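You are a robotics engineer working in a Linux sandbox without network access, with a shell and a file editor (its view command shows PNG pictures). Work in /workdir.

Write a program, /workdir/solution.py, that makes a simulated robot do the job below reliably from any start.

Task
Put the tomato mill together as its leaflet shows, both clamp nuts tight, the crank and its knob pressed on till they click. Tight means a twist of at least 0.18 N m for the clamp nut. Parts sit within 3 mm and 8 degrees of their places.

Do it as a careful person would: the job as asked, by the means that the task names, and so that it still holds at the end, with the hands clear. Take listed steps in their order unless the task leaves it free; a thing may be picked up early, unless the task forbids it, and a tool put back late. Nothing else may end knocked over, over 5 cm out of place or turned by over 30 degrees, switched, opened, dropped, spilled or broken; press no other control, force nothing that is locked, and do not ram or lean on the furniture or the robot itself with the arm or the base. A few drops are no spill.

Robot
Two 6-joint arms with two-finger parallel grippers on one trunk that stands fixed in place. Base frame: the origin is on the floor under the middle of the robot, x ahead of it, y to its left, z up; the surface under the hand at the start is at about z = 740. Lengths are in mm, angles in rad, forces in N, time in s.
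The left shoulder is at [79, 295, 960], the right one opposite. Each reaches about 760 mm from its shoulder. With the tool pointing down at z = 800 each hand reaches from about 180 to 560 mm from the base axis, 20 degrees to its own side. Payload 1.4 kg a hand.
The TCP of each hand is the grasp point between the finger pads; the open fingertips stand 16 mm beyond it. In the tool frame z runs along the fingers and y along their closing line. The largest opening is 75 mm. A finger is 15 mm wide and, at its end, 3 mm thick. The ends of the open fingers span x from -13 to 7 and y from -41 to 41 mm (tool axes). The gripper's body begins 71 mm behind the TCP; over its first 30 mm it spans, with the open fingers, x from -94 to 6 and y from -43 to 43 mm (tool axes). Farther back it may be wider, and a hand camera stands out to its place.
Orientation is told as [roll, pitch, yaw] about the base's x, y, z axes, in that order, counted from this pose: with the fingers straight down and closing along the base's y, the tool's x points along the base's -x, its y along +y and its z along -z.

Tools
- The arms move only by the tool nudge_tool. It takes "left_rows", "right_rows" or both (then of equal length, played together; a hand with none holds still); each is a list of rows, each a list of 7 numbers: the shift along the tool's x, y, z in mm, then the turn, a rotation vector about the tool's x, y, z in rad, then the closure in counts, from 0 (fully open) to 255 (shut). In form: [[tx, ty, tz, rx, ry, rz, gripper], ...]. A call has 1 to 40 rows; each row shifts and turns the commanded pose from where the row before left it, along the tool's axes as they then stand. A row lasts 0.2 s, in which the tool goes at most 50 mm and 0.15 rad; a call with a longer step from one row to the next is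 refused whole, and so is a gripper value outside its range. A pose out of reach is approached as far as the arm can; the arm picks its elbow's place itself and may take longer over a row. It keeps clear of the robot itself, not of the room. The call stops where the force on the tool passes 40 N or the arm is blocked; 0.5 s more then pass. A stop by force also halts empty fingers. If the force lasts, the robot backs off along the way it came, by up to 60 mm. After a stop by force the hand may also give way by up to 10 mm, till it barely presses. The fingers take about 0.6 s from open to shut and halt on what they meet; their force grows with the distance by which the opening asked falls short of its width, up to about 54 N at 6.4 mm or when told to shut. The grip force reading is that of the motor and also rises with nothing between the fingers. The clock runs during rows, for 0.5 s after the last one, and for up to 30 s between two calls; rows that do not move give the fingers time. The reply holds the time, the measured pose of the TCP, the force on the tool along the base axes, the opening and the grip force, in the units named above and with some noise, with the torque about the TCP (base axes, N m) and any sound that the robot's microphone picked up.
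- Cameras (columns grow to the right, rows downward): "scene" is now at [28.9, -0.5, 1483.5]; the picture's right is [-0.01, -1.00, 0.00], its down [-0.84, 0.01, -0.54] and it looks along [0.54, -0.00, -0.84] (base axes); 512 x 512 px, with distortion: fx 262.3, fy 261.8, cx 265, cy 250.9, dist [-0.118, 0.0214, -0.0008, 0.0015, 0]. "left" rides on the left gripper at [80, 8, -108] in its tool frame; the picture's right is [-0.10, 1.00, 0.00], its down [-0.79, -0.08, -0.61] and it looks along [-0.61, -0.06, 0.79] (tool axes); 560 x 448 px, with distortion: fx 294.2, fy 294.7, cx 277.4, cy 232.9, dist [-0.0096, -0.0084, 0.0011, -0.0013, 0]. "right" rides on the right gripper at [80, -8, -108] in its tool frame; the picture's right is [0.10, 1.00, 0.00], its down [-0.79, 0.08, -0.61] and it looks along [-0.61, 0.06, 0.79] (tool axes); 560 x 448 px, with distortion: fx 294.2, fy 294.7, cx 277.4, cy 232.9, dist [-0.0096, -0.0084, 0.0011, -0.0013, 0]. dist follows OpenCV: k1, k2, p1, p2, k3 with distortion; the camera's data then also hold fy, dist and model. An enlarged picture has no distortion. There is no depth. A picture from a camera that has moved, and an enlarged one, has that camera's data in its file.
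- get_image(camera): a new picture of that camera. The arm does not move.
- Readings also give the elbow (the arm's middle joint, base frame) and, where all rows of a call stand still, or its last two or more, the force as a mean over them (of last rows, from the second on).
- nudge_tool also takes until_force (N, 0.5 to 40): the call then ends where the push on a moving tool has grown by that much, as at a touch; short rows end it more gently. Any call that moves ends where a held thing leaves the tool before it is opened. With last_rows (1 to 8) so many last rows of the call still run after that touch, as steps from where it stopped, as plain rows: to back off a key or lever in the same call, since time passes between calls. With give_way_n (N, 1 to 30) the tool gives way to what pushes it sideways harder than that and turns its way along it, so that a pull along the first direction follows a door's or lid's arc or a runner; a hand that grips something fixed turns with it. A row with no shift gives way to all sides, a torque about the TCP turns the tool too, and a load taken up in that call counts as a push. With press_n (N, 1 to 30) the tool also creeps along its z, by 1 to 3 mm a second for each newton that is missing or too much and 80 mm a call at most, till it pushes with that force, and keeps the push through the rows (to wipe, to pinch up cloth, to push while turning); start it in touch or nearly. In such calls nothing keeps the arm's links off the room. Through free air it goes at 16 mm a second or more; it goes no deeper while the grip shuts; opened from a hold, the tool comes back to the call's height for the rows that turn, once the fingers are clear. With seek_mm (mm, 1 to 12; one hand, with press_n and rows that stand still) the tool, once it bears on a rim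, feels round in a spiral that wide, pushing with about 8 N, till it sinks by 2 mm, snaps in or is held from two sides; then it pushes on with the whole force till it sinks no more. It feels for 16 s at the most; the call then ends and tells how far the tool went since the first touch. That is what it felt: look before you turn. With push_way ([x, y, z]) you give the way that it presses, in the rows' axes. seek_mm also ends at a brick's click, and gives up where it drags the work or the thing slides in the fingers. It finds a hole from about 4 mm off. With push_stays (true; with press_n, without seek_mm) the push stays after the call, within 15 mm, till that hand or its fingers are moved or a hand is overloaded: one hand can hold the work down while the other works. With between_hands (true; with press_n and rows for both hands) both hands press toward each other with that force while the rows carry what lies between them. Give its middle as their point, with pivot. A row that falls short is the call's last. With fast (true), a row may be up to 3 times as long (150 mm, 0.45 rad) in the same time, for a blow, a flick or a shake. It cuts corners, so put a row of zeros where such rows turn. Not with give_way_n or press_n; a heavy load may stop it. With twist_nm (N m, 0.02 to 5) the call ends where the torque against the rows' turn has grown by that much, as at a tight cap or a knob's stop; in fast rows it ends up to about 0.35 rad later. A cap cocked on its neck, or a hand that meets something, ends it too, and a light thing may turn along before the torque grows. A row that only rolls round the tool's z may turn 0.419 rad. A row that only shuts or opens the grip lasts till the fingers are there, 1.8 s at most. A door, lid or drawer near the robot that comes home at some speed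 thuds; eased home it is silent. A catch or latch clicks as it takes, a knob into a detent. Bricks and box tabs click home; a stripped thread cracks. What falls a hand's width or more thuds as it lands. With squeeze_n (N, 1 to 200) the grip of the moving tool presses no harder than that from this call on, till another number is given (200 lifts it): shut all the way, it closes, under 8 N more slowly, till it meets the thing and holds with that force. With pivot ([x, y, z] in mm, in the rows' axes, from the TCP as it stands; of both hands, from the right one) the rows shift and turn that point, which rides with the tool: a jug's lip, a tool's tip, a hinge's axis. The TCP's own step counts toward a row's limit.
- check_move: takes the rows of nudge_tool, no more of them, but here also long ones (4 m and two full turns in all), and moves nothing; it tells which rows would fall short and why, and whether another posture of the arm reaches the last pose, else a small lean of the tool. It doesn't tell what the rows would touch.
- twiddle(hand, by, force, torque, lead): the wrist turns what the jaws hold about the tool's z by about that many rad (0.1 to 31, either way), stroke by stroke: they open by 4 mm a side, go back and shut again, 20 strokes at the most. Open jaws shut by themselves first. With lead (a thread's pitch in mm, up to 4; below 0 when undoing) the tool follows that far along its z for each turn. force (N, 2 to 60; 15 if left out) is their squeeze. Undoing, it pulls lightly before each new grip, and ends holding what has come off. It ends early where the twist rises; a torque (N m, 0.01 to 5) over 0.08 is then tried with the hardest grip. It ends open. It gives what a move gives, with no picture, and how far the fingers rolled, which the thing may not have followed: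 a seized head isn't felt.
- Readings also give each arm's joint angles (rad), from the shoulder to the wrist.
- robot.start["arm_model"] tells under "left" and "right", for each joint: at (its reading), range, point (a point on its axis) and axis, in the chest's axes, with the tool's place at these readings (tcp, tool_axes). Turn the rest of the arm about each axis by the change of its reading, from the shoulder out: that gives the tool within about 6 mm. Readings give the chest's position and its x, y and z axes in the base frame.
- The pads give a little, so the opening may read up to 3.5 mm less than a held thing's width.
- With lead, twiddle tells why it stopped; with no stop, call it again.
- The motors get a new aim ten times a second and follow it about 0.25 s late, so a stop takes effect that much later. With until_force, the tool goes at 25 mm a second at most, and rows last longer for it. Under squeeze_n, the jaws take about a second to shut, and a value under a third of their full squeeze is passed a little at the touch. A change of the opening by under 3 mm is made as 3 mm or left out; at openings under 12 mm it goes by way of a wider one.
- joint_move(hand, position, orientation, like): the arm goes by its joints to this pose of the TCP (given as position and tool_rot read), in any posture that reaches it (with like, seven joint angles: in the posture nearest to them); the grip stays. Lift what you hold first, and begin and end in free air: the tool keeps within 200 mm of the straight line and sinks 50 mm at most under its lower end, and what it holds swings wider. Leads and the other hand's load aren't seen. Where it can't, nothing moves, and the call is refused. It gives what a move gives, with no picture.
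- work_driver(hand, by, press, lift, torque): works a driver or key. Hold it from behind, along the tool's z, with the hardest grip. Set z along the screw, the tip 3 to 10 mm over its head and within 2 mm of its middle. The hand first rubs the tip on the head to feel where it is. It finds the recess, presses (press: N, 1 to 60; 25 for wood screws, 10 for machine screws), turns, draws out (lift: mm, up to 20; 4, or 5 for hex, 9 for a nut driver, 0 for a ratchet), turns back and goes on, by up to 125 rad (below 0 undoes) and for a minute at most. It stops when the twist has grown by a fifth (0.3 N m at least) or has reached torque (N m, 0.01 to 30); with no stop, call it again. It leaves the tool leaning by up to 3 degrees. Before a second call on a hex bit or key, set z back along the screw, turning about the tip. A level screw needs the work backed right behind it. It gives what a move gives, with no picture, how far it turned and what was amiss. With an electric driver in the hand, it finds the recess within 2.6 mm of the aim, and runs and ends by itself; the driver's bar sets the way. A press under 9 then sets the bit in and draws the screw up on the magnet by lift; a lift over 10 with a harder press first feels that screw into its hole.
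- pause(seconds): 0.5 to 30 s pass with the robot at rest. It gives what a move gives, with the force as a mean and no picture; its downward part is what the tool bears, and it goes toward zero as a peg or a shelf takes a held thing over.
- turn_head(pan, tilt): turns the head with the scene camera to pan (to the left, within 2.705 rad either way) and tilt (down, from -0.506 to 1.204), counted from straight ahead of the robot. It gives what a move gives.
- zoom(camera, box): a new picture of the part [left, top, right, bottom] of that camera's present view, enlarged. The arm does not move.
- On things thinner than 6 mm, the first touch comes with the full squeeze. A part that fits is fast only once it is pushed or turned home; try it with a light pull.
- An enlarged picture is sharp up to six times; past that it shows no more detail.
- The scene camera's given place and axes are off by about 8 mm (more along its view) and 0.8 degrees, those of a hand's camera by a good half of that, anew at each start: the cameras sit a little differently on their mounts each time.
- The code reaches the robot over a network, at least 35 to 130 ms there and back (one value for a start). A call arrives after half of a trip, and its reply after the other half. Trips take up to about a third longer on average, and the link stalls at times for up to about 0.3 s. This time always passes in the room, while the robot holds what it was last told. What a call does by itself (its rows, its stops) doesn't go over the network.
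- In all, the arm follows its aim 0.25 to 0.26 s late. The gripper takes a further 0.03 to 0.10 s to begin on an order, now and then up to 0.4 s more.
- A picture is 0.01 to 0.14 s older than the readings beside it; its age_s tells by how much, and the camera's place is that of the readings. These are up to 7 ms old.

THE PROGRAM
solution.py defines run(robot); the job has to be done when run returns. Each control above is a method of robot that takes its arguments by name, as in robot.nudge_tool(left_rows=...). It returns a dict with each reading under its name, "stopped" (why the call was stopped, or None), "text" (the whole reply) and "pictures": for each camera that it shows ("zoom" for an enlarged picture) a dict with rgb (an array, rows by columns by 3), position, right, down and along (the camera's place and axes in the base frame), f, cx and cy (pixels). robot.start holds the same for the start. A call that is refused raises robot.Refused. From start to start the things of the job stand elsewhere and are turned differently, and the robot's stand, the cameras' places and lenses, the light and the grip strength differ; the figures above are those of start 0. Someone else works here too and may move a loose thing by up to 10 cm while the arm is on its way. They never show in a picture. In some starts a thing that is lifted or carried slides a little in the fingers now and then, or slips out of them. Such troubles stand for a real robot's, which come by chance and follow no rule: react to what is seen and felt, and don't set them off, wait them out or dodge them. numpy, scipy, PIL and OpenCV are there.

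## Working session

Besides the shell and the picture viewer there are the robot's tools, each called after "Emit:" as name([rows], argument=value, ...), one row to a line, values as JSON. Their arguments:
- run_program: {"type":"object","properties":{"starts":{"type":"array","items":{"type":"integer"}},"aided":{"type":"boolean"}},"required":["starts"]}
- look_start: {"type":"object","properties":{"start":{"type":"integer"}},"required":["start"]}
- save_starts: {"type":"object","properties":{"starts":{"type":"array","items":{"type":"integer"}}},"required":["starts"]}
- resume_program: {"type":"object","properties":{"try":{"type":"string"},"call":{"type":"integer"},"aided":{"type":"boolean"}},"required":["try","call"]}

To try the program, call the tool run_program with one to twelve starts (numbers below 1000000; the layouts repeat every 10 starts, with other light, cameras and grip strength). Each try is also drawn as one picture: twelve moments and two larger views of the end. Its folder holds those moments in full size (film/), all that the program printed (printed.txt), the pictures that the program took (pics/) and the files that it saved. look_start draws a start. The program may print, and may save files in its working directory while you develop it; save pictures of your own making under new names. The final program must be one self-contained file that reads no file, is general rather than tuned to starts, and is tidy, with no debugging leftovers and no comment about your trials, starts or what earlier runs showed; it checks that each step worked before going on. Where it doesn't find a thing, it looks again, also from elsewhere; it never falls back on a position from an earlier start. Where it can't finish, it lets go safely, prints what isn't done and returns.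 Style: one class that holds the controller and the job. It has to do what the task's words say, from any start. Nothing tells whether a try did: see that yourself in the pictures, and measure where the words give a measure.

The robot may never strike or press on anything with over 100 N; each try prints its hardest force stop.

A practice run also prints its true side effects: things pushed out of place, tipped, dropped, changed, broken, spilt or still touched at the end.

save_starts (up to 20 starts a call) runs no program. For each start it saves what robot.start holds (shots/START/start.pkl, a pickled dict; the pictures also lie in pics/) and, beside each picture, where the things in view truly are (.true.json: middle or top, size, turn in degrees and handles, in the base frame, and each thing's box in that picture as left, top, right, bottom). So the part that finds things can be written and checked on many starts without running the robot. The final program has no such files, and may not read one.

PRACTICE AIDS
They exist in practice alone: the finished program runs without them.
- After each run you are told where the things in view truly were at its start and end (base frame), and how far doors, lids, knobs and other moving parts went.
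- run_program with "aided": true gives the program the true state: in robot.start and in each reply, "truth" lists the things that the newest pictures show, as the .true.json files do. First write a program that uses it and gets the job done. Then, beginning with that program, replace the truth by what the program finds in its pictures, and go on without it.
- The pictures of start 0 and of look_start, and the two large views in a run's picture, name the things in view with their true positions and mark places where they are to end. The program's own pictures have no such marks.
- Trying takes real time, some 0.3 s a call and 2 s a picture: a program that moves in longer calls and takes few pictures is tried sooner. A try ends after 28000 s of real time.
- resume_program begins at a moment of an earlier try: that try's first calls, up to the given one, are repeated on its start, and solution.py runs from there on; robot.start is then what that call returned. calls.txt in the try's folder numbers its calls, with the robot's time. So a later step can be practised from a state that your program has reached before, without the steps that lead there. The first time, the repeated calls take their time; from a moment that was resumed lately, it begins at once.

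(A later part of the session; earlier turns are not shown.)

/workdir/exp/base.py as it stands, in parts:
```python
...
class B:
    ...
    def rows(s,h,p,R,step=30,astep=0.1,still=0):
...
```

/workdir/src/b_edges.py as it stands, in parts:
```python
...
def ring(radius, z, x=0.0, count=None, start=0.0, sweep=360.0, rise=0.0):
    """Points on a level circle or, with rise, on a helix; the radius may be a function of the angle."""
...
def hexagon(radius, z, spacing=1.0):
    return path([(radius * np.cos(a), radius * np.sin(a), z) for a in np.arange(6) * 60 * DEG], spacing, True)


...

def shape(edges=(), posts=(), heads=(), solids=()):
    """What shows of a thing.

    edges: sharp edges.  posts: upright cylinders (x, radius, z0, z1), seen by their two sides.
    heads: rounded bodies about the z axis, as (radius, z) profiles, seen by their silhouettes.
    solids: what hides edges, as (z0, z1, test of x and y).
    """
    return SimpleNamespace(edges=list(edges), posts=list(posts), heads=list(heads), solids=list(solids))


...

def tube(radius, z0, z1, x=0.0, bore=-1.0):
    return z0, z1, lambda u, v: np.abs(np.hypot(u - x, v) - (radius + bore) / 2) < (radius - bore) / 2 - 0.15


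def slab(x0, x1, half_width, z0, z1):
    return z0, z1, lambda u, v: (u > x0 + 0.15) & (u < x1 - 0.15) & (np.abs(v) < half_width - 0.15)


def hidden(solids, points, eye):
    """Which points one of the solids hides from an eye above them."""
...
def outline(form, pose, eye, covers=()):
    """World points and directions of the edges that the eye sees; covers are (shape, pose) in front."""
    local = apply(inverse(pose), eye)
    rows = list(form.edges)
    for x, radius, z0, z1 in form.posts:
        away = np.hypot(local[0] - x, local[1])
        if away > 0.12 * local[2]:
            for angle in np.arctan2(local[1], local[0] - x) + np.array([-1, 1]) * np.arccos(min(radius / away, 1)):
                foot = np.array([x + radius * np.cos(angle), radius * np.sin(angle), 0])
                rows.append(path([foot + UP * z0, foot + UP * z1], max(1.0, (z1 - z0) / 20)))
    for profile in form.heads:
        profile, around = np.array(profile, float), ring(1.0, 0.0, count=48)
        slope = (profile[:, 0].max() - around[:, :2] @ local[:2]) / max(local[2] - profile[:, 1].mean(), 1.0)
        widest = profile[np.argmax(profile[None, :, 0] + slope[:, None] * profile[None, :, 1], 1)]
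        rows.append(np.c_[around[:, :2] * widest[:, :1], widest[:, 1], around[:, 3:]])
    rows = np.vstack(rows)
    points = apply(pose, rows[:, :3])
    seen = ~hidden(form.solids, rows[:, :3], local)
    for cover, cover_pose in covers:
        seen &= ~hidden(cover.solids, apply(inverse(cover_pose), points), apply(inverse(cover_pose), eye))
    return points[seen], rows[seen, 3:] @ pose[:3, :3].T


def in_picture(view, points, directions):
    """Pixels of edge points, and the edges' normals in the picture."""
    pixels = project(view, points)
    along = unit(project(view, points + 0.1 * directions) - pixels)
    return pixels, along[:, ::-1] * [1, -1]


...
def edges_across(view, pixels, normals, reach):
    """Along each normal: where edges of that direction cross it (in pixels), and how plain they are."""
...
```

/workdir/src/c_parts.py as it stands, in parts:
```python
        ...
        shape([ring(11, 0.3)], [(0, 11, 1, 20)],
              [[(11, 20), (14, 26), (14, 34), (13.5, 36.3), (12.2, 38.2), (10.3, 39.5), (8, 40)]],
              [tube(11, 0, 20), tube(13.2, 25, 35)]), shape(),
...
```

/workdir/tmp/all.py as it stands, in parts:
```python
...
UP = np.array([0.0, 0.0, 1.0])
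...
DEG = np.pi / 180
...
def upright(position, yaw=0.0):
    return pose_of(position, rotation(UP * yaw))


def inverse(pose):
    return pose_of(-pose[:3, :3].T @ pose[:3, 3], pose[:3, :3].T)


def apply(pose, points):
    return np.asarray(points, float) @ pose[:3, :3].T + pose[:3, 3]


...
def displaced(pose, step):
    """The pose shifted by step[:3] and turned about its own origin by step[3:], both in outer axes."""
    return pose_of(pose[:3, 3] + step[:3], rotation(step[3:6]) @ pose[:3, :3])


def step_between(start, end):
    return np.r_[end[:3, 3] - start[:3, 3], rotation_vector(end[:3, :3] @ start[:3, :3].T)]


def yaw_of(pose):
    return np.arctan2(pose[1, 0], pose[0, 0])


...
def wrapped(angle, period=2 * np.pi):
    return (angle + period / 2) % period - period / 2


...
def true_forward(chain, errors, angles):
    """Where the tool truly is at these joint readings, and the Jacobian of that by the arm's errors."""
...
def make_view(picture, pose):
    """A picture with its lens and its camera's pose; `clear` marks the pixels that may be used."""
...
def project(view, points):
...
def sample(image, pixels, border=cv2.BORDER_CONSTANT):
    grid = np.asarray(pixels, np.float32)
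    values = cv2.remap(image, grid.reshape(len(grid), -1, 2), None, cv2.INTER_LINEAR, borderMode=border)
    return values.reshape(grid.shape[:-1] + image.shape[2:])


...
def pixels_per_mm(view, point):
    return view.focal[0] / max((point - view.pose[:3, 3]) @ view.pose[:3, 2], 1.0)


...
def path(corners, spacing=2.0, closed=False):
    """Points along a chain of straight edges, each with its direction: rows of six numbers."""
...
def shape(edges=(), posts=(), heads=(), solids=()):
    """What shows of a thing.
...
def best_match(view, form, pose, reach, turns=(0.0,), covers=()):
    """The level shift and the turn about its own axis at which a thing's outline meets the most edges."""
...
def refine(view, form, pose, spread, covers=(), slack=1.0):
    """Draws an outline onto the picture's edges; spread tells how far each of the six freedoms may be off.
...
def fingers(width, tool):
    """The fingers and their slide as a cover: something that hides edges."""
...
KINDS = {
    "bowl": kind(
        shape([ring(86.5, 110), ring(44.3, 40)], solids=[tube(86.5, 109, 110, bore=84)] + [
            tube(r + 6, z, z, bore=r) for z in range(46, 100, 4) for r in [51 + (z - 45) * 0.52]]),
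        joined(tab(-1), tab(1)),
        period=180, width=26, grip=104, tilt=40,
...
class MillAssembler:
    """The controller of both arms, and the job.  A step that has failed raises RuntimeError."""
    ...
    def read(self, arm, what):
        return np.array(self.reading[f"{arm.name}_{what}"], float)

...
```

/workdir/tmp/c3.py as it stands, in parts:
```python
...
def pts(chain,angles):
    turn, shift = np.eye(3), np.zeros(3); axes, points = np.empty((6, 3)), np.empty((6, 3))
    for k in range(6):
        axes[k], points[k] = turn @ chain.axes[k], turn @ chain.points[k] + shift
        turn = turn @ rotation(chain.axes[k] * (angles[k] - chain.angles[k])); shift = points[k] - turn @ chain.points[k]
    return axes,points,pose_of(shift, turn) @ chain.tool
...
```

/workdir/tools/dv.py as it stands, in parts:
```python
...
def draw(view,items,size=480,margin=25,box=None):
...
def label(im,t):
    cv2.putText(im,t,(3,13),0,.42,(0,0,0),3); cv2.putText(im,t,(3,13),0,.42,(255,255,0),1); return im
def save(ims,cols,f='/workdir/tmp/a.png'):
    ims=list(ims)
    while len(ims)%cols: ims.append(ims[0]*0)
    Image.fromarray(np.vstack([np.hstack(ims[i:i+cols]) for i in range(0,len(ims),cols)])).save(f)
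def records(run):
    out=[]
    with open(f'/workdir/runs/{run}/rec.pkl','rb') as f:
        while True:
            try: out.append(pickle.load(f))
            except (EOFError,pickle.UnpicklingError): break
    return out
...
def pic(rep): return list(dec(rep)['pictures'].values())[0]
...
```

```bash
cd /workdir; grep -A3 -E "learn" runs/014_start21/log.txt | grep -E "learn|VIEW" | awk '{$1="";$2="";$3=""; printf "%s", $0; if (NR%2==0) print ""}' | sed 's/  */ /g' | cut -c1-100
cat > tools/mv.py <<'E'
import sys; sys.path.insert(0,'/workdir/tools')
from dv import *
def load(run,tag='views'):
    S=pickle.load(open(f'/workdir/runs/{run}/state_{tag}.pkl','rb')); m=MillAssembler.__new__(MillAssembler); vars(m).update(S)
    for t in m.things.values(): t.part=KINDS[t.kind]
    m.head.first_view.rgb=m.head.first_view.rgb.astype(np.float32)
    m.R=records(run); return m
def views(m,name,which=0):
    out=[]
    for d in m.views:
        if not d['name'].startswith(name): continue
        arm=m.arms[d['arm']]; T=true_forward(arm.chain,arm.errors,d['angles'])[0]
        if d['sighting'] is not None: T=displaced(T,m.sightings[d['sighting']].play)
        v=make_view(pic(m.R[d['full'] if which<0 else d['zooms'][which]][2]),T@arm.mount); v.fingers=[fingers(75,T)]; v.d=d; v.tool=T; out.append(v)
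    return out
E
cat > tmp/s.py <<'E'
import sys; sys.path.insert(0,'/workdir/tools')
from mv import *
m=load('014_start21'); ims=[]
for w in (3,1,0):
  for v in views(m,'bowl',w):
    if v.d['arm']==1: ims.append(label(draw(v,[(m.bowl.part.form,m.bowl.pose,v.fingers)],400,box=(0,0,*v.clear.shape[::-1])),str((v.d['el'],v.d['az'],v.d['zooms'][w]))))
save(ims,len(ims)//3); print(v.rgb.shape)
E
python3 tmp/s.py
```

```text
 learn (41, 0.02, '[0.27 0.32 0.10 -0.03 -0.00 0.08]') VIEW bowl left 60 -150 True
 learn (30, 0.03, '[0.03 0.07 -0.30 0.01 0.00 0.06]') VIEW bowl left 75 -135 True
 learn False VIEW bowl left 45 -105 False
 learn False VIEW bowl left 25 -75 False
 learn False VIEW bowl left 8 -60 False
 learn (41, 0.09, '[0.42 0.88 -0.02 -0.01 -0.01 0.02]') VIEW bowl left 60 30 True
 learn (35, 0.07, '[-0.20 0.07 -0.38 -0.03 -0.05 -0.20]') VIEW bowl left 75 45 True
 learn (23, 0.2, '[0.23 -0.28 0.12 0.02 -0.03 0.04]') VIEW bush left 55 -120 True
 learn False VIEW bush left 35 -75 False
 learn (49, 0.05, '[-0.36 -0.78 0.12 -0.13 -0.01 -0.14]') VIEW crank left 80 -135 True
 learn (46, 0.05, '[-0.14 -0.15 0.37 -0.09 -0.08 -0.12]') VIEW crank left 55 -120 True
 learn (25, 0.07, '[0.29 -0.39 -0.34 -0.05 -0.15 -0.09]') VIEW crank left 35 -105 True
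 learn False VIEW crank left 15 -45 False
 learn (36, 0.09, '[0.92 0.36 -0.92 0.00 -0.11 0.09]') VIEW crank left 80 45 True
 learn (34, 0.09, '[-0.22 0.45 -0.18 -0.01 0.06 0.11]') VIEW crank left 55 60 True
 learn (21, 0.1, '[0.21 0.39 0.22 0.06 0.00 0.09]') VIEW knob left 55 -120 True
 learn False VIEW knob left 35 -105 False
 learn (37, 0.08, '[0.30 -0.61 0.40 0.01 -0.06 -0.14]') VIEW knob left 80 45 True
 learn (33, 0.12, '[0.22 -0.10 0.46 -0.12 -0.08 0.09]') VIEW knob left 55 60 True
 learn (37, 0.07, '[-0.37 -0.47 0.49 0.01 0.01 -0.10]') VIEW knob left 80 90 True
 learn (28, 0.12, '[0.01 0.36 -0.66 0.01 0.04 0.13]') VIEW nut 2 left 55 -120 True
 learn (38, 0.14, '[-0.62 -0.83 -0.42 0.04 0.09 -0.09]') VIEW nut 2 left 35 -105 True
 learn (30, 0.09, '[-0.22 0.49 -0.52 0.05 0.02 0.03]') VIEW nut 2 left 35 -75 True
 learn (30, 0.1, '[1.02 0.57 -0.72 -0.03 -0.15 0.03]') VIEW nut 2 left 80 30 True
 learn (15, 0.1, '[-0.29 0.29 -0.28 -0.01 0.03 -0.01]') VIEW nut 2 left 55 60 True
 learn (43, 0.11, '[-0.47 -0.63 -0.35 0.05 0.17 -0.20]') VIEW nut 2 left 80 90 True
 learn (12, 0.19, '[0.04 0.60 -0.85 0.09 0.01 0.01]') VIEW paddle left 15 -30 True
 learn (28, 0.12, '[-0.36 -0.19 -0.05 -0.03 0.09 -0.03]') VIEW bar right 80 -120 True
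 learn (28, 0.1, '[-0.75 -0.15 -0.24 0.01 0.08 -0.12]') VIEW bar right 55 -60 True
 learn False VIEW bar right 15 -30 False
 learn (22, 0.15, '[0.20 0.64 -0.41 -0.00 -0.10 -0.02]') VIEW bar right 35 75 True
 learn False VIEW bowl right 8 60 False
 learn (29, 0.08, '[0.06 -0.55 -0.05 -0.05 0.01 -0.06]') VIEW bowl right 45 75 True
 learn (15, 0.25, '[-0.32 0.06 0.10 0.02 0.01 0.08]') VIEW bowl right 25 90 True
 learn (28, 0.05, '[0.16 0.56 -0.01 0.01 -0.03 0.13]') VIEW bush right 80 -75 True
 learn (25, 0.08, '[0.49 0.20 0.32 0.04 -0.10 -0.00]') VIEW bush right 55 60 True
 learn False VIEW bush right 35 105 False
 learn (15, 0.29, '[0.50 0.16 0.35 0.06 -0.05 -0.06]') VIEW bush right 80 105 True
 learn False VIEW crank right 15 45 False
 learn (41, 0.05, '[-0.30 0.24 -0.52 -0.03 0.04 0.09]') VIEW crank right 35 45 True
 learn (25, 0.12, '[0.15 0.42 -0.38 -0.01 0.02 0.08]') VIEW disc right 80 -120 True
 learn (45, 0.13, '[0.43 -0.58 -0.25 -0.07 -0.14 -0.17]') VIEW disc right 55 -90 True
 learn (26, 0.1, '[0.13 -0.47 0.08 0.04 -0.01 -0.06]') VIEW disc right 35 -75 True
 learn (35, 0.07, '[0.52 0.94 -0.36 0.11 -0.11 0.17]') VIEW disc right 80 60 True
 learn (15, 0.1, '[0.01 0.42 0.17 0.01 -0.06 0.07]') VIEW disc right 35 90 True
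 learn (45, 0.05, '[-0.37 -0.54 0.07 0.03 -0.03 -0.11]') VIEW disc right 55 90 True
 learn (17, 0.27, '[0.79 -0.60 -0.10 -0.04 -0.04 -0.08]') VIEW knob right 35 75 True
 learn (36, 0.08, '[0.20 0.13 -0.28 0.03 0.01 0.06]') VIEW paddle right 80 -90 True
 learn (43, 0.08, '[0.40 -0.70 -0.78 0.05 0.01 -0.02]') VIEW paddle right 35 -75 True
 learn (32, 0.13, '[-0.21 0.55 -0.78 0.06 0.18 0.17]') VIEW paddle right 55 -75 True
 learn (12, 0.11, '[-0.50 0.55 -0.35 0.06 0.07 0.02]') VIEW paddle right 15 30 True
 learn (32, 0.08, '[0.31 0.31 -0.05 -0.13 -0.15 0.02]') VIEW paddle right 35 90 True
 learn (32, 0.11, '[-0.13 -0.85 -0.27 -0.12 0.11 -0.07]') VIEW paddle right 55 90 True
 learn (38, 0.16, '[0.04 -0.40 0.10 0.01 0.07 -0.04]') VIEW paddle right 80 105 True
(445, 560, 3)
```

View /workdir/tmp/a.png

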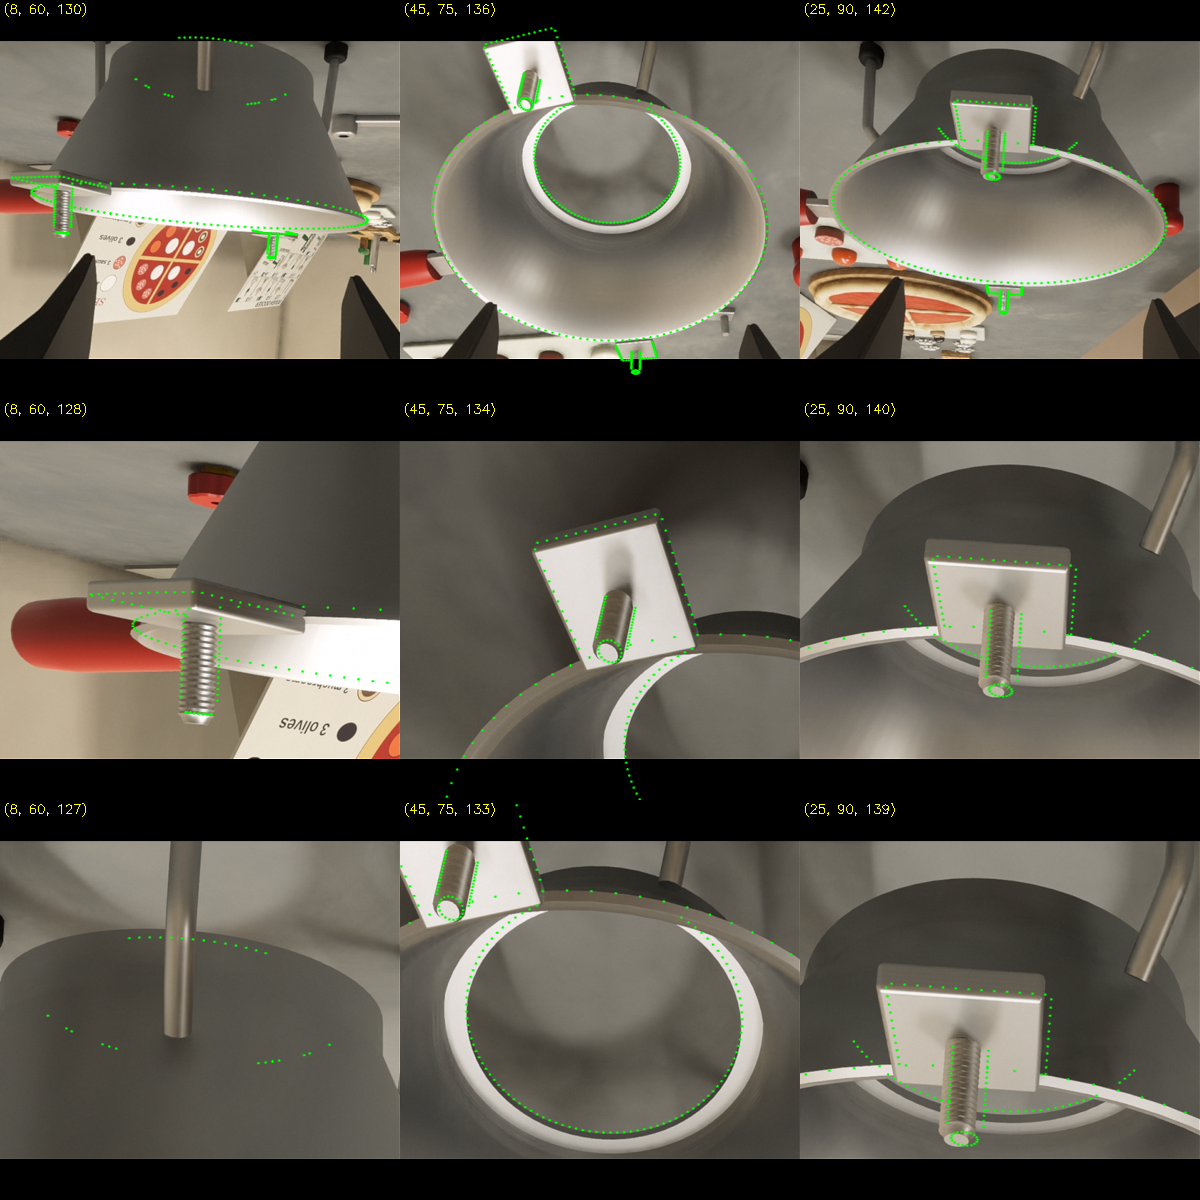

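```bash
cd /workdir && cat > tmp/s.py <<'E'
import sys; sys.path.insert(0,'/workdir/tools')
from mv import *
m=load('014_start21'); ims=[]
for n,w,els in (('paddle',0,(15,35,55,80)),('paddle',1,(15,55,80)),('disc',1,(35,)),('crank',0,(15,35)),('crank',1,(35,80)),('knob',0,(35,)),('nut 2',0,(35,80)),('bush',0,(35,))):
  for el in els:
    v=[v for v in views(m,n,w) if v.d['el']==el][-1]; t=m.things[n]
    pose=refine(v,t.part.form,best_match(v,t.part.form,t.pose,4)[0],[2,2,.5,0,0,3*DEG]).pose
    ims.append(label(cv2.rotate(draw(v,[(t.part.form,pose,v.fingers)],400),cv2.ROTATE_180),str((n,v.d['el'],v.d['az']))))
save(ims,4)
E
python3 tmp/s.py
```

```text
(no output)
```

View /workdir/tmp/a.png

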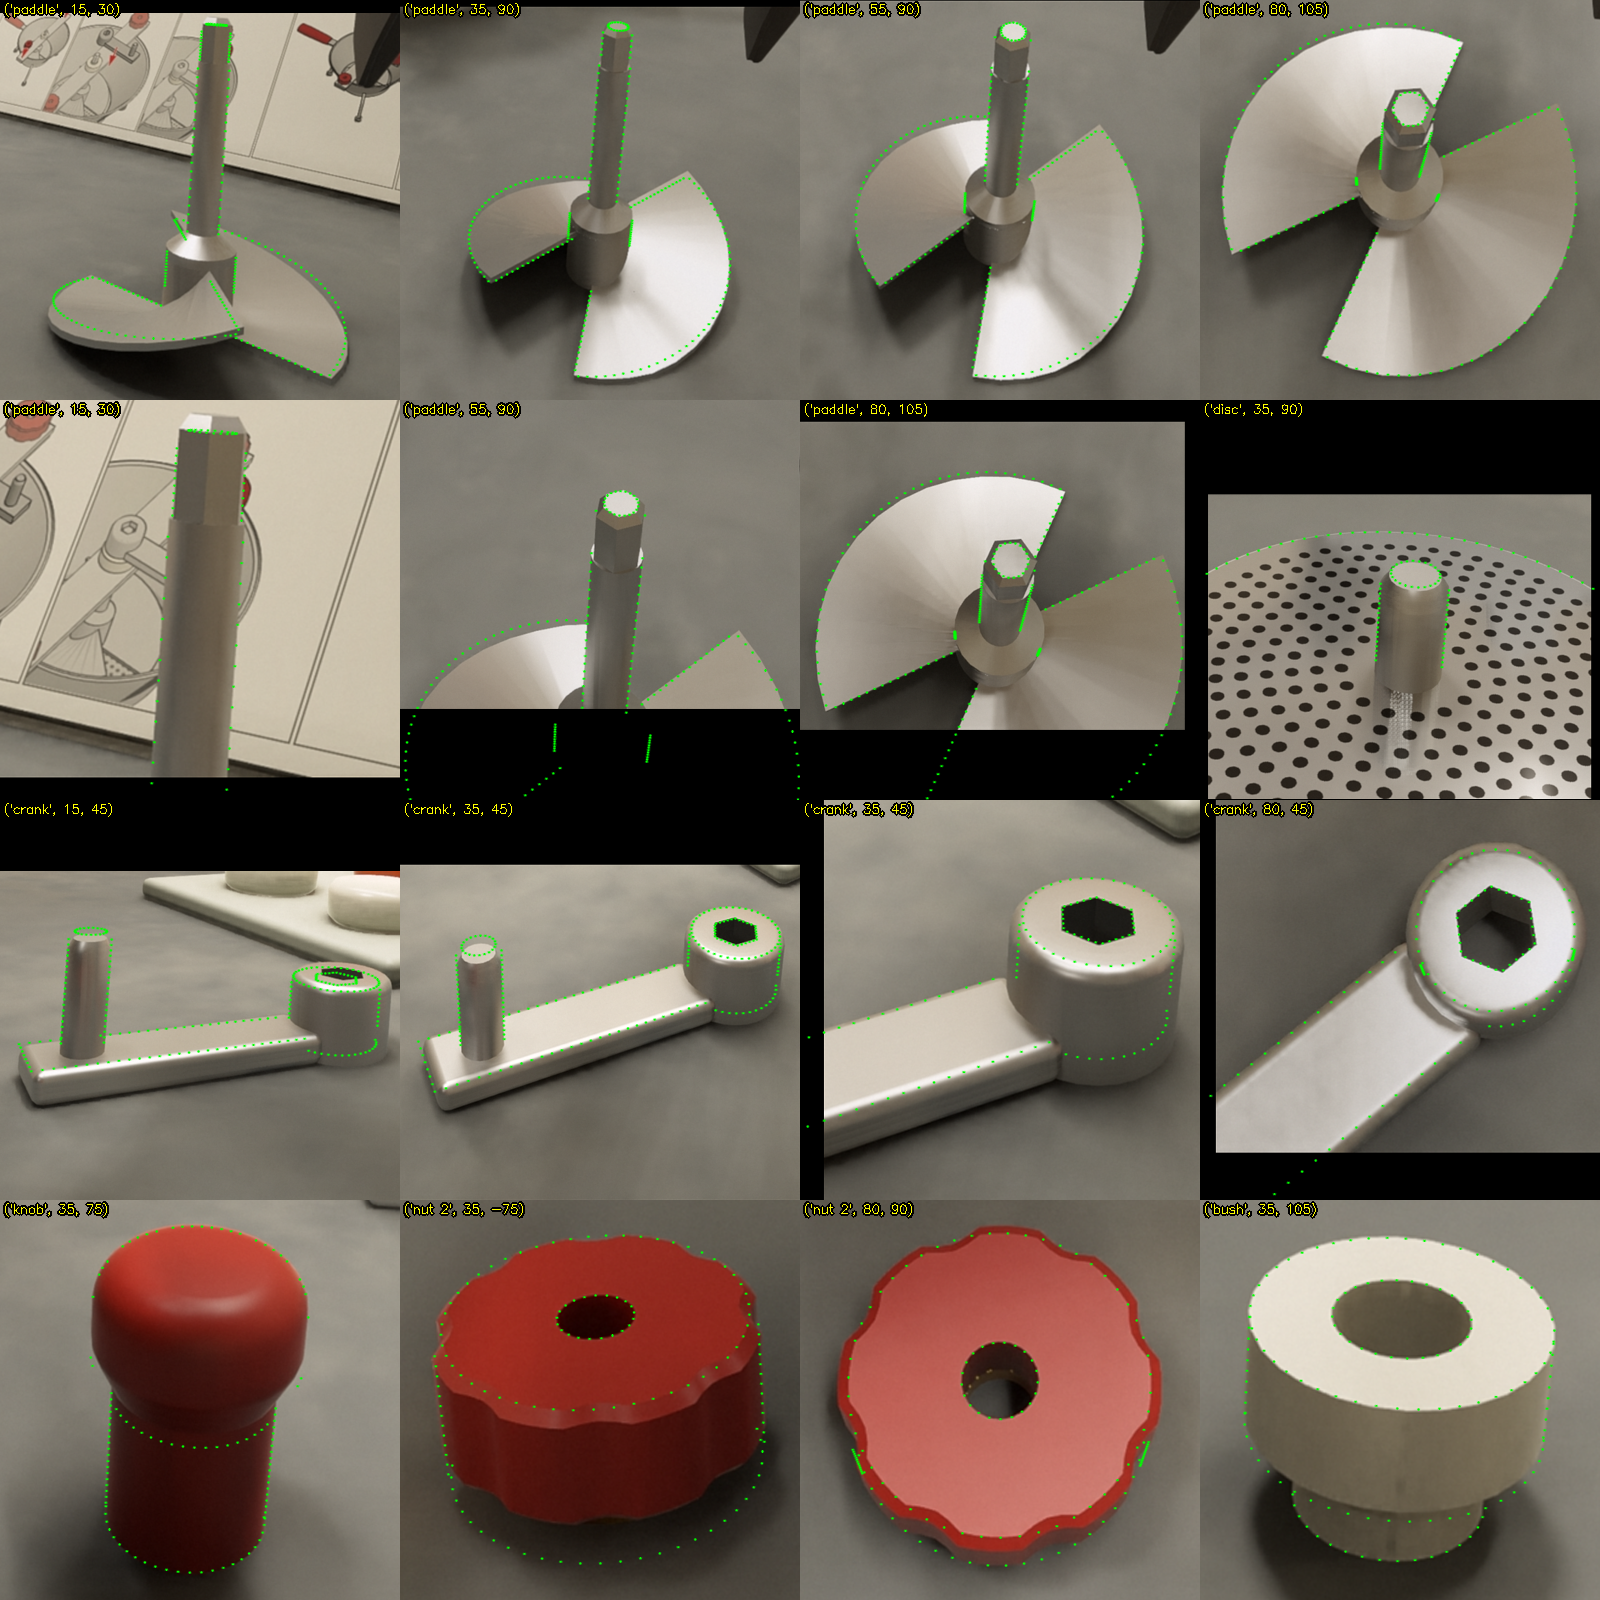

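```bash
cd /workdir && cat > tmp/s.py <<'E'
import sys; sys.path.insert(0,'/workdir/tools')
from mv import *
m=load('014_start21'); ims=[]
def crop(v,p,r):
    c=project(v,p[None])[0]; k=r*pixels_per_mm(v,p); return label(cv2.rotate(draw(v,[],400,box=(*(c-k),*(c+k))),cv2.ROTATE_180),str((v.d['el'],v.d['az'])))
t=m.things['bar']
for v in views(m,'bar'): ims.append(crop(v,min(apply(t.pose,[(-97,0,3),(97,0,3)]),key=lambda p:np.linalg.norm(p-v.pose[:3,3])) if v.d['el']!=55 else t.pose[:3,3],25))
for v in views(m,'bowl',1)+views(m,'bowl',2):
    if v.d['el']>=60 and len(ims)<8: ims.append(label(draw(v,[],400,box=(0,0,560,445)),str((v.d['el'],v.d['az']))))
save(ims,4)
E
python3 tmp/s.py
```

```text
(no output)
```

View /workdir/tmp/a.png

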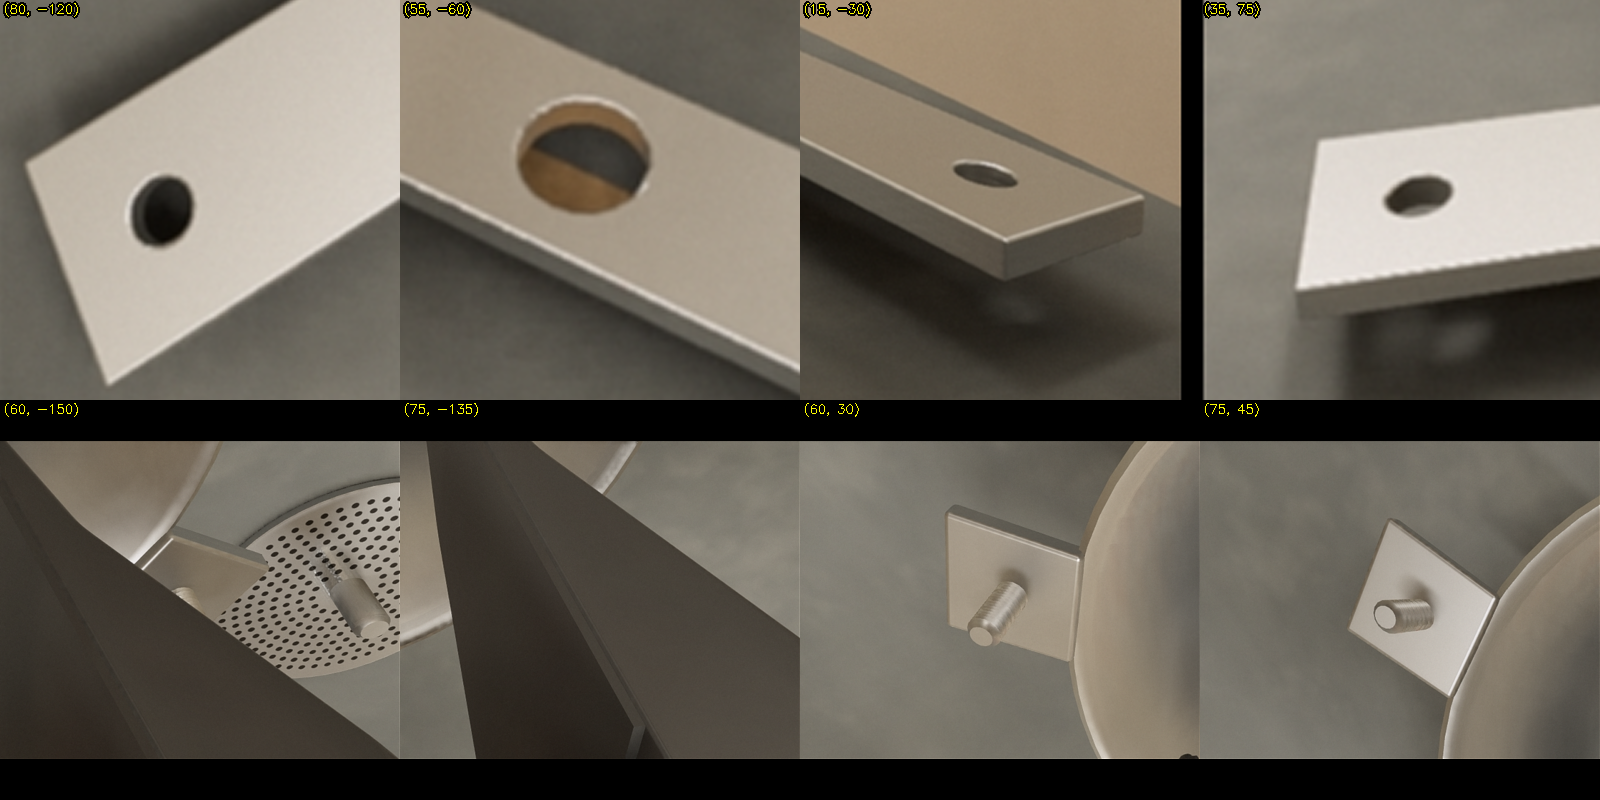

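```bash
cd /workdir && python3 - <<'E'
s=open('src/b_edges.py').read()
old=s[s.index("def shape("):s.index("def tube(")]
new='''def rounded(z, radius, side=1):
    """The profile of an upper edge (or, with side -1, a lower one) that is rounded off."""
    return [(radius * (np.cos(a) - 1), z + side * radius * (np.sin(a) - 1)) for a in np.linspace(0, np.pi / 2, 13)]


def shape(edges=(), posts=(), rims=(), solids=()):
    """What shows of a thing.

    edges: sharp edges.  posts: upright cylinders (x, radius, z0, z1), seen by their two sides.
    rims: bodies seen by their silhouettes, each as its ground plan (anticlockwise) and its profile of (outward, z).
    solids: what hides edges, as (z0, z1, test of x and y).
    """
    return SimpleNamespace(edges=list(edges), posts=list(posts), rims=list(rims), solids=list(solids))


def joined(*shapes):
    return shape(*(sum((getattr(s, kind) for s in shapes), []) for kind in ("edges", "posts", "rims", "solids")))


'''
s=s.replace(old,new)
old=s[s.index("    for profile in form.heads:"):s.index("    rows = np.vstack(rows)")]
new='''    for plan, profile in form.rims:
        profile, outward = np.array(profile, float), np.cross(plan[:, 3:], UP)
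        beyond = ((plan[:, :3] - local) * outward).sum(1)[:, None] + profile[:, 0]
        widest = profile[np.arctan2(beyond, local[2] - profile[:, 1]).argmax(1)]
        rows.append(np.c_[plan[:, :2] + outward[:, :2] * widest[:, :1], widest[:, 1], plan[:, 3:]])
'''
s=s.replace(old,new)
open('src/b_edges.py','w').write(s)
s=open('src/c_parts.py').read()
s=s.replace("[[(11, 20), (14, 26), (14, 34), (13.5, 36.3), (12.2, 38.2), (10.3, 39.5), (8, 40)]],","[(ring(14, 0), [(-3, 20), (0, 26)] + rounded(40, 6))],")
open('src/c_parts.py','w').write(s)
E
cat >> tools/mv.py <<'E'
def bare(form): return shape(form.edges,form.posts,form.rims)
def bundle(vs,make,p0,pose,yaw=True,sd=1.0,widths=(1.0,.7,.5,.35,.25,.18,.15,.12,.12),groups=None,reach=2.0):
    """p0: dict name->value or (value,sd)"""
    names=list(p0); x0=np.array([np.ravel(p0[k])[0] for k in names],float); sp=np.array([p0[k][1] if isinstance(p0[k],tuple) else sd for k in names],float); x=x0.copy()
    groups=groups or list(range(len(vs))); G=max(groups)+1; n=len(x); N=n+3+6*G
    F=lambda x: make(SimpleNamespace(**dict(zip(names,x))))
    own=np.zeros((G,6))
    if reach:
        for g in range(G):
            v=vs[groups.index(g)]; own[g]=step_between(pose,best_match(v,F(x),pose,reach,covers=v.fingers)[0])
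        mu=np.median(own,0); pose=displaced(pose,mu); own-=mu
    osd=np.r_[[.5]*3,[.12*DEG]*3]
    for wmm in widths:
        H=np.diag(np.r_[sp**-2,1e-3,1e-3,1e-3 if yaw else 1e12,np.tile(osd**-2,G)]); b=np.r_[(x0-x)/sp**2,0,0,0,(-own/osd**2).ravel()]
        f0=F(x); fs=[bare(F(x+1e-3*e)) for e in np.eye(n)]; shares=[]
        for v,g in zip(vs,groups):
            P=displaced(pose,own[g]); eye=v.pose[:3,3]; pts,dirs=outline(bare(f0),P,eye)
            px,nm=in_picture(v,pts,dirs); seen=~hidden(f0.solids,apply(inverse(P),pts),apply(inverse(P),eye))&(sample(v.clear,px)>.99)
            for c,cp in v.fingers: seen&=~hidden(c.solids,apply(inverse(cp),pts),apply(inverse(cp),eye))
            if seen.sum()<8: continue
            bs=np.stack([((project(v,pts+.1*a)-px)*nm).sum(1)*10 for a in np.eye(3)],1); J=np.zeros((len(pts),N))
            for k,f in enumerate(fs):
                q=outline(f,P,eye)[0]
                if len(q)==len(pts):
                    d=((q-pts)*bs).sum(1)/1e-3; J[:,k]=np.where(np.linalg.norm(q-pts,axis=1)<.1,d,0)
            J6=np.hstack([bs,np.cross(pts-P[:3,3],bs)]); J[:,n:n+3]=J6[:,[0,1,5]]; J[:,n+3+6*g:n+9+6*g]=J6
            J,px,nm=J[seen],px[seen],nm[seen]; width=max(.6,wmm*pixels_per_mm(v,pts[seen].mean(0)))
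            places,plain,steep=edges_across(v,px,nm,np.ceil(3.5*width)); near=plain*np.exp(-.5*(places/width)**2); pull=near*np.sqrt(steep)
            aim=(pull*places).sum(1)/(pull.sum(1)+1e-9); w=near.sum(1)/(near.sum(1)+.3)/(1.5*width)**2
            H+=J.T@(J*w[:,None]); b+=J.T@(w*aim); shares.append(near.max(1).mean())
        d=np.linalg.solve(H,b); x+=d[:n]; pose=displaced(pose,np.r_[d[n:n+2],0,0,0,d[n+2]]); own+=d[n+3:].reshape(-1,6)
    s=np.sqrt(np.diag(np.linalg.inv(H)))
    print(' '.join('%s=%.2f(%.2f)'%(k,a,c) for k,a,c in zip(names,x,s))); print('  shares',np.array(shares),'own rms',np.sqrt((own**2).mean(0))*[1,1,1,57,57,57],'yaw %.1f'%(yaw_of(pose)/DEG))
    return [label(cv2.rotate(draw(v,[(F(x),displaced(pose,own[g]),v.fingers)],400),cv2.ROTATE_180),str((v.d['el'],v.d['az']))) for v,g in zip(vs,groups)]
def best_yaw(vs,form,pose,period):
    ts=np.arange(0,period,2)*DEG; ps=[best_match(v,form,pose,2)[0] for v in vs]
    return pose@upright((0,0,0),max(ts,key=lambda t:sum(best_match(v,form,p,.6,(t,))[1] for v,p in zip(vs,ps))))
E
cat > tmp/s.py <<'E'
import sys; sys.path.insert(0,'/workdir/tools')
from mv import *
m=load('014_start21'); ims=[]
def kn(r,d,w): return lambda a: r-d*np.clip(1-(wrapped(a,45*DEG)/(w*DEG))**2,0,1)
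nut=lambda p: shape([ring(kn(p.rt,p.d,p.w),p.h,count=80),ring(p.hole,p.h,count=24),ring(kn(p.r,p.d,p.w),p.zc,count=80),ring(kn(p.rb,p.d,p.w),p.zb,count=80)],solids=[tube(12.6,p.zb+.1,p.h-.3)])
p0=dict(rt=13.4,r=14,rb=14,d=.9,w=(12,3),h=15,hole=3.3,zc=14.3,zb=4.5)
vs=views(m,'nut 2'); pose=best_yaw(vs,nut(SimpleNamespace(**{k:np.ravel(v)[0] for k,v in p0.items()})),m.things['nut 2'].pose,45)
ims+=bundle(vs,nut,p0,pose)[:4]
bush=lambda p: shape([ring(p.r,p.h,count=60),ring(p.b,p.h,count=40),ring(p.r,p.zf,count=60),ring(p.s,p.z0,count=40)],[(0,p.r,8.1,16.4),(0,p.s2,1.1,6.2)],solids=[tube(p.r,p.zf,p.h,bore=p.b),tube(7.6,0,7)])
ims+=bundle(views(m,'bush'),bush,dict(r=12,h=17,b=5.5,zf=7.7,s=7.8,s2=7.9,z0=0),m.things['bush'].pose,False)[:4]
knob=lambda p: shape([ring(p.s0,p.z0,count=40)],[(0,p.s,1.2,17.3)],[(ring(p.r,0,count=60),[(p.s-p.r,p.z1),(0,p.z2)]+rounded(p.h,p.c))],[tube(10.8,0,20),tube(13.4,27,34)])
ims+=bundle(views(m,'knob'),knob,dict(r=14,h=40,c=6,s=11,s0=11,z0=0,z1=20,z2=(26,2)),m.things['knob'].pose,False)[:4]
crank=lambda p: shape([hexagon(p.hx,p.h,.95),ring(p.pt,p.hp,p.L,count=20)],[(0,p.r,6.1,12.2),(p.L,p.pr,6.2,24.3)],[(ring(p.r,0,count=50),rounded(p.z0,p.c0,-1)+rounded(p.h,p.c)),(path([(12,-p.w,0),(p.e,-p.w,0),(p.e,p.w,0),(12,p.w,0)]),rounded(p.za,1,-1)+rounded(p.t,1))],[tube(p.r-.4,.5,p.h-1),slab(0,p.e-.4,p.w-.4,.5,p.t-.5),tube(p.pr,4,24,p.L)])
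ims+=bundle(views(m,'crank'),crank,dict(hx=5.2,h=15,pt=2.7,hp=27,L=56,r=11,pr=3.8,z0=0,c0=(.5,.2),c=1.5,w=7,e=66,za=0,t=5),m.things['crank'].pose,widths=(1.5,1,1,.7,.5,.35,.25,.2,.15,.15))[:4]
save(ims,4)
E
python3 tmp/s.py
```

```text
rt=14.06(0.03) r=14.05(0.03) rb=13.98(0.04) d=0.86(0.02) w=10.80(0.36) h=14.33(0.30) hole=3.27(0.03) zc=14.32(0.30) zb=5.19(0.31)
  shares [0.81 0.69 0.6  0.83 0.05 0.83] own rms [0.13 0.28 0.3  0.15 0.05 0.01] yaw 13.3
r=12.09(0.02) h=17.37(0.29) b=5.49(0.02) zf=8.27(0.30) s=7.78(0.07) s2=7.90(1.00) z0=0.30(0.32)
  shares [0.94 0.95 0.96 0.9  0.9  0.95] own rms [0.88 0.68 0.38 0.04 0.03 0.  ] yaw -10.2
r=13.95(0.04) h=39.82(0.32) c=5.87(0.32) s=10.99(0.03) s0=10.99(0.04) z0=-0.24(0.32) z1=21.71(0.29) z2=28.09(0.32)
  shares [0.86 0.93 0.81 0.94 0.76 0.87] own rms [0.36 0.3  0.29 0.03 0.07 0.  ] yaw -30.2
hx=5.16(0.02) h=16.05(0.21) pt=3.04(0.02) hp=27.03(0.21) L=56.31(0.08) r=11.00(0.03) pr=3.99(0.02) z0=-0.77(0.24) c0=0.77(0.17) c=2.04(0.10) w=6.38(0.03) e=65.03(0.10) za=-0.99(0.23) t=6.51(0.22)
  shares [0.82 0.62 0.61 0.73 0.66 0.66 0.76 0.84] own rms [0.7  0.49 0.38 0.05 0.09 0.07] yaw 168.8
```

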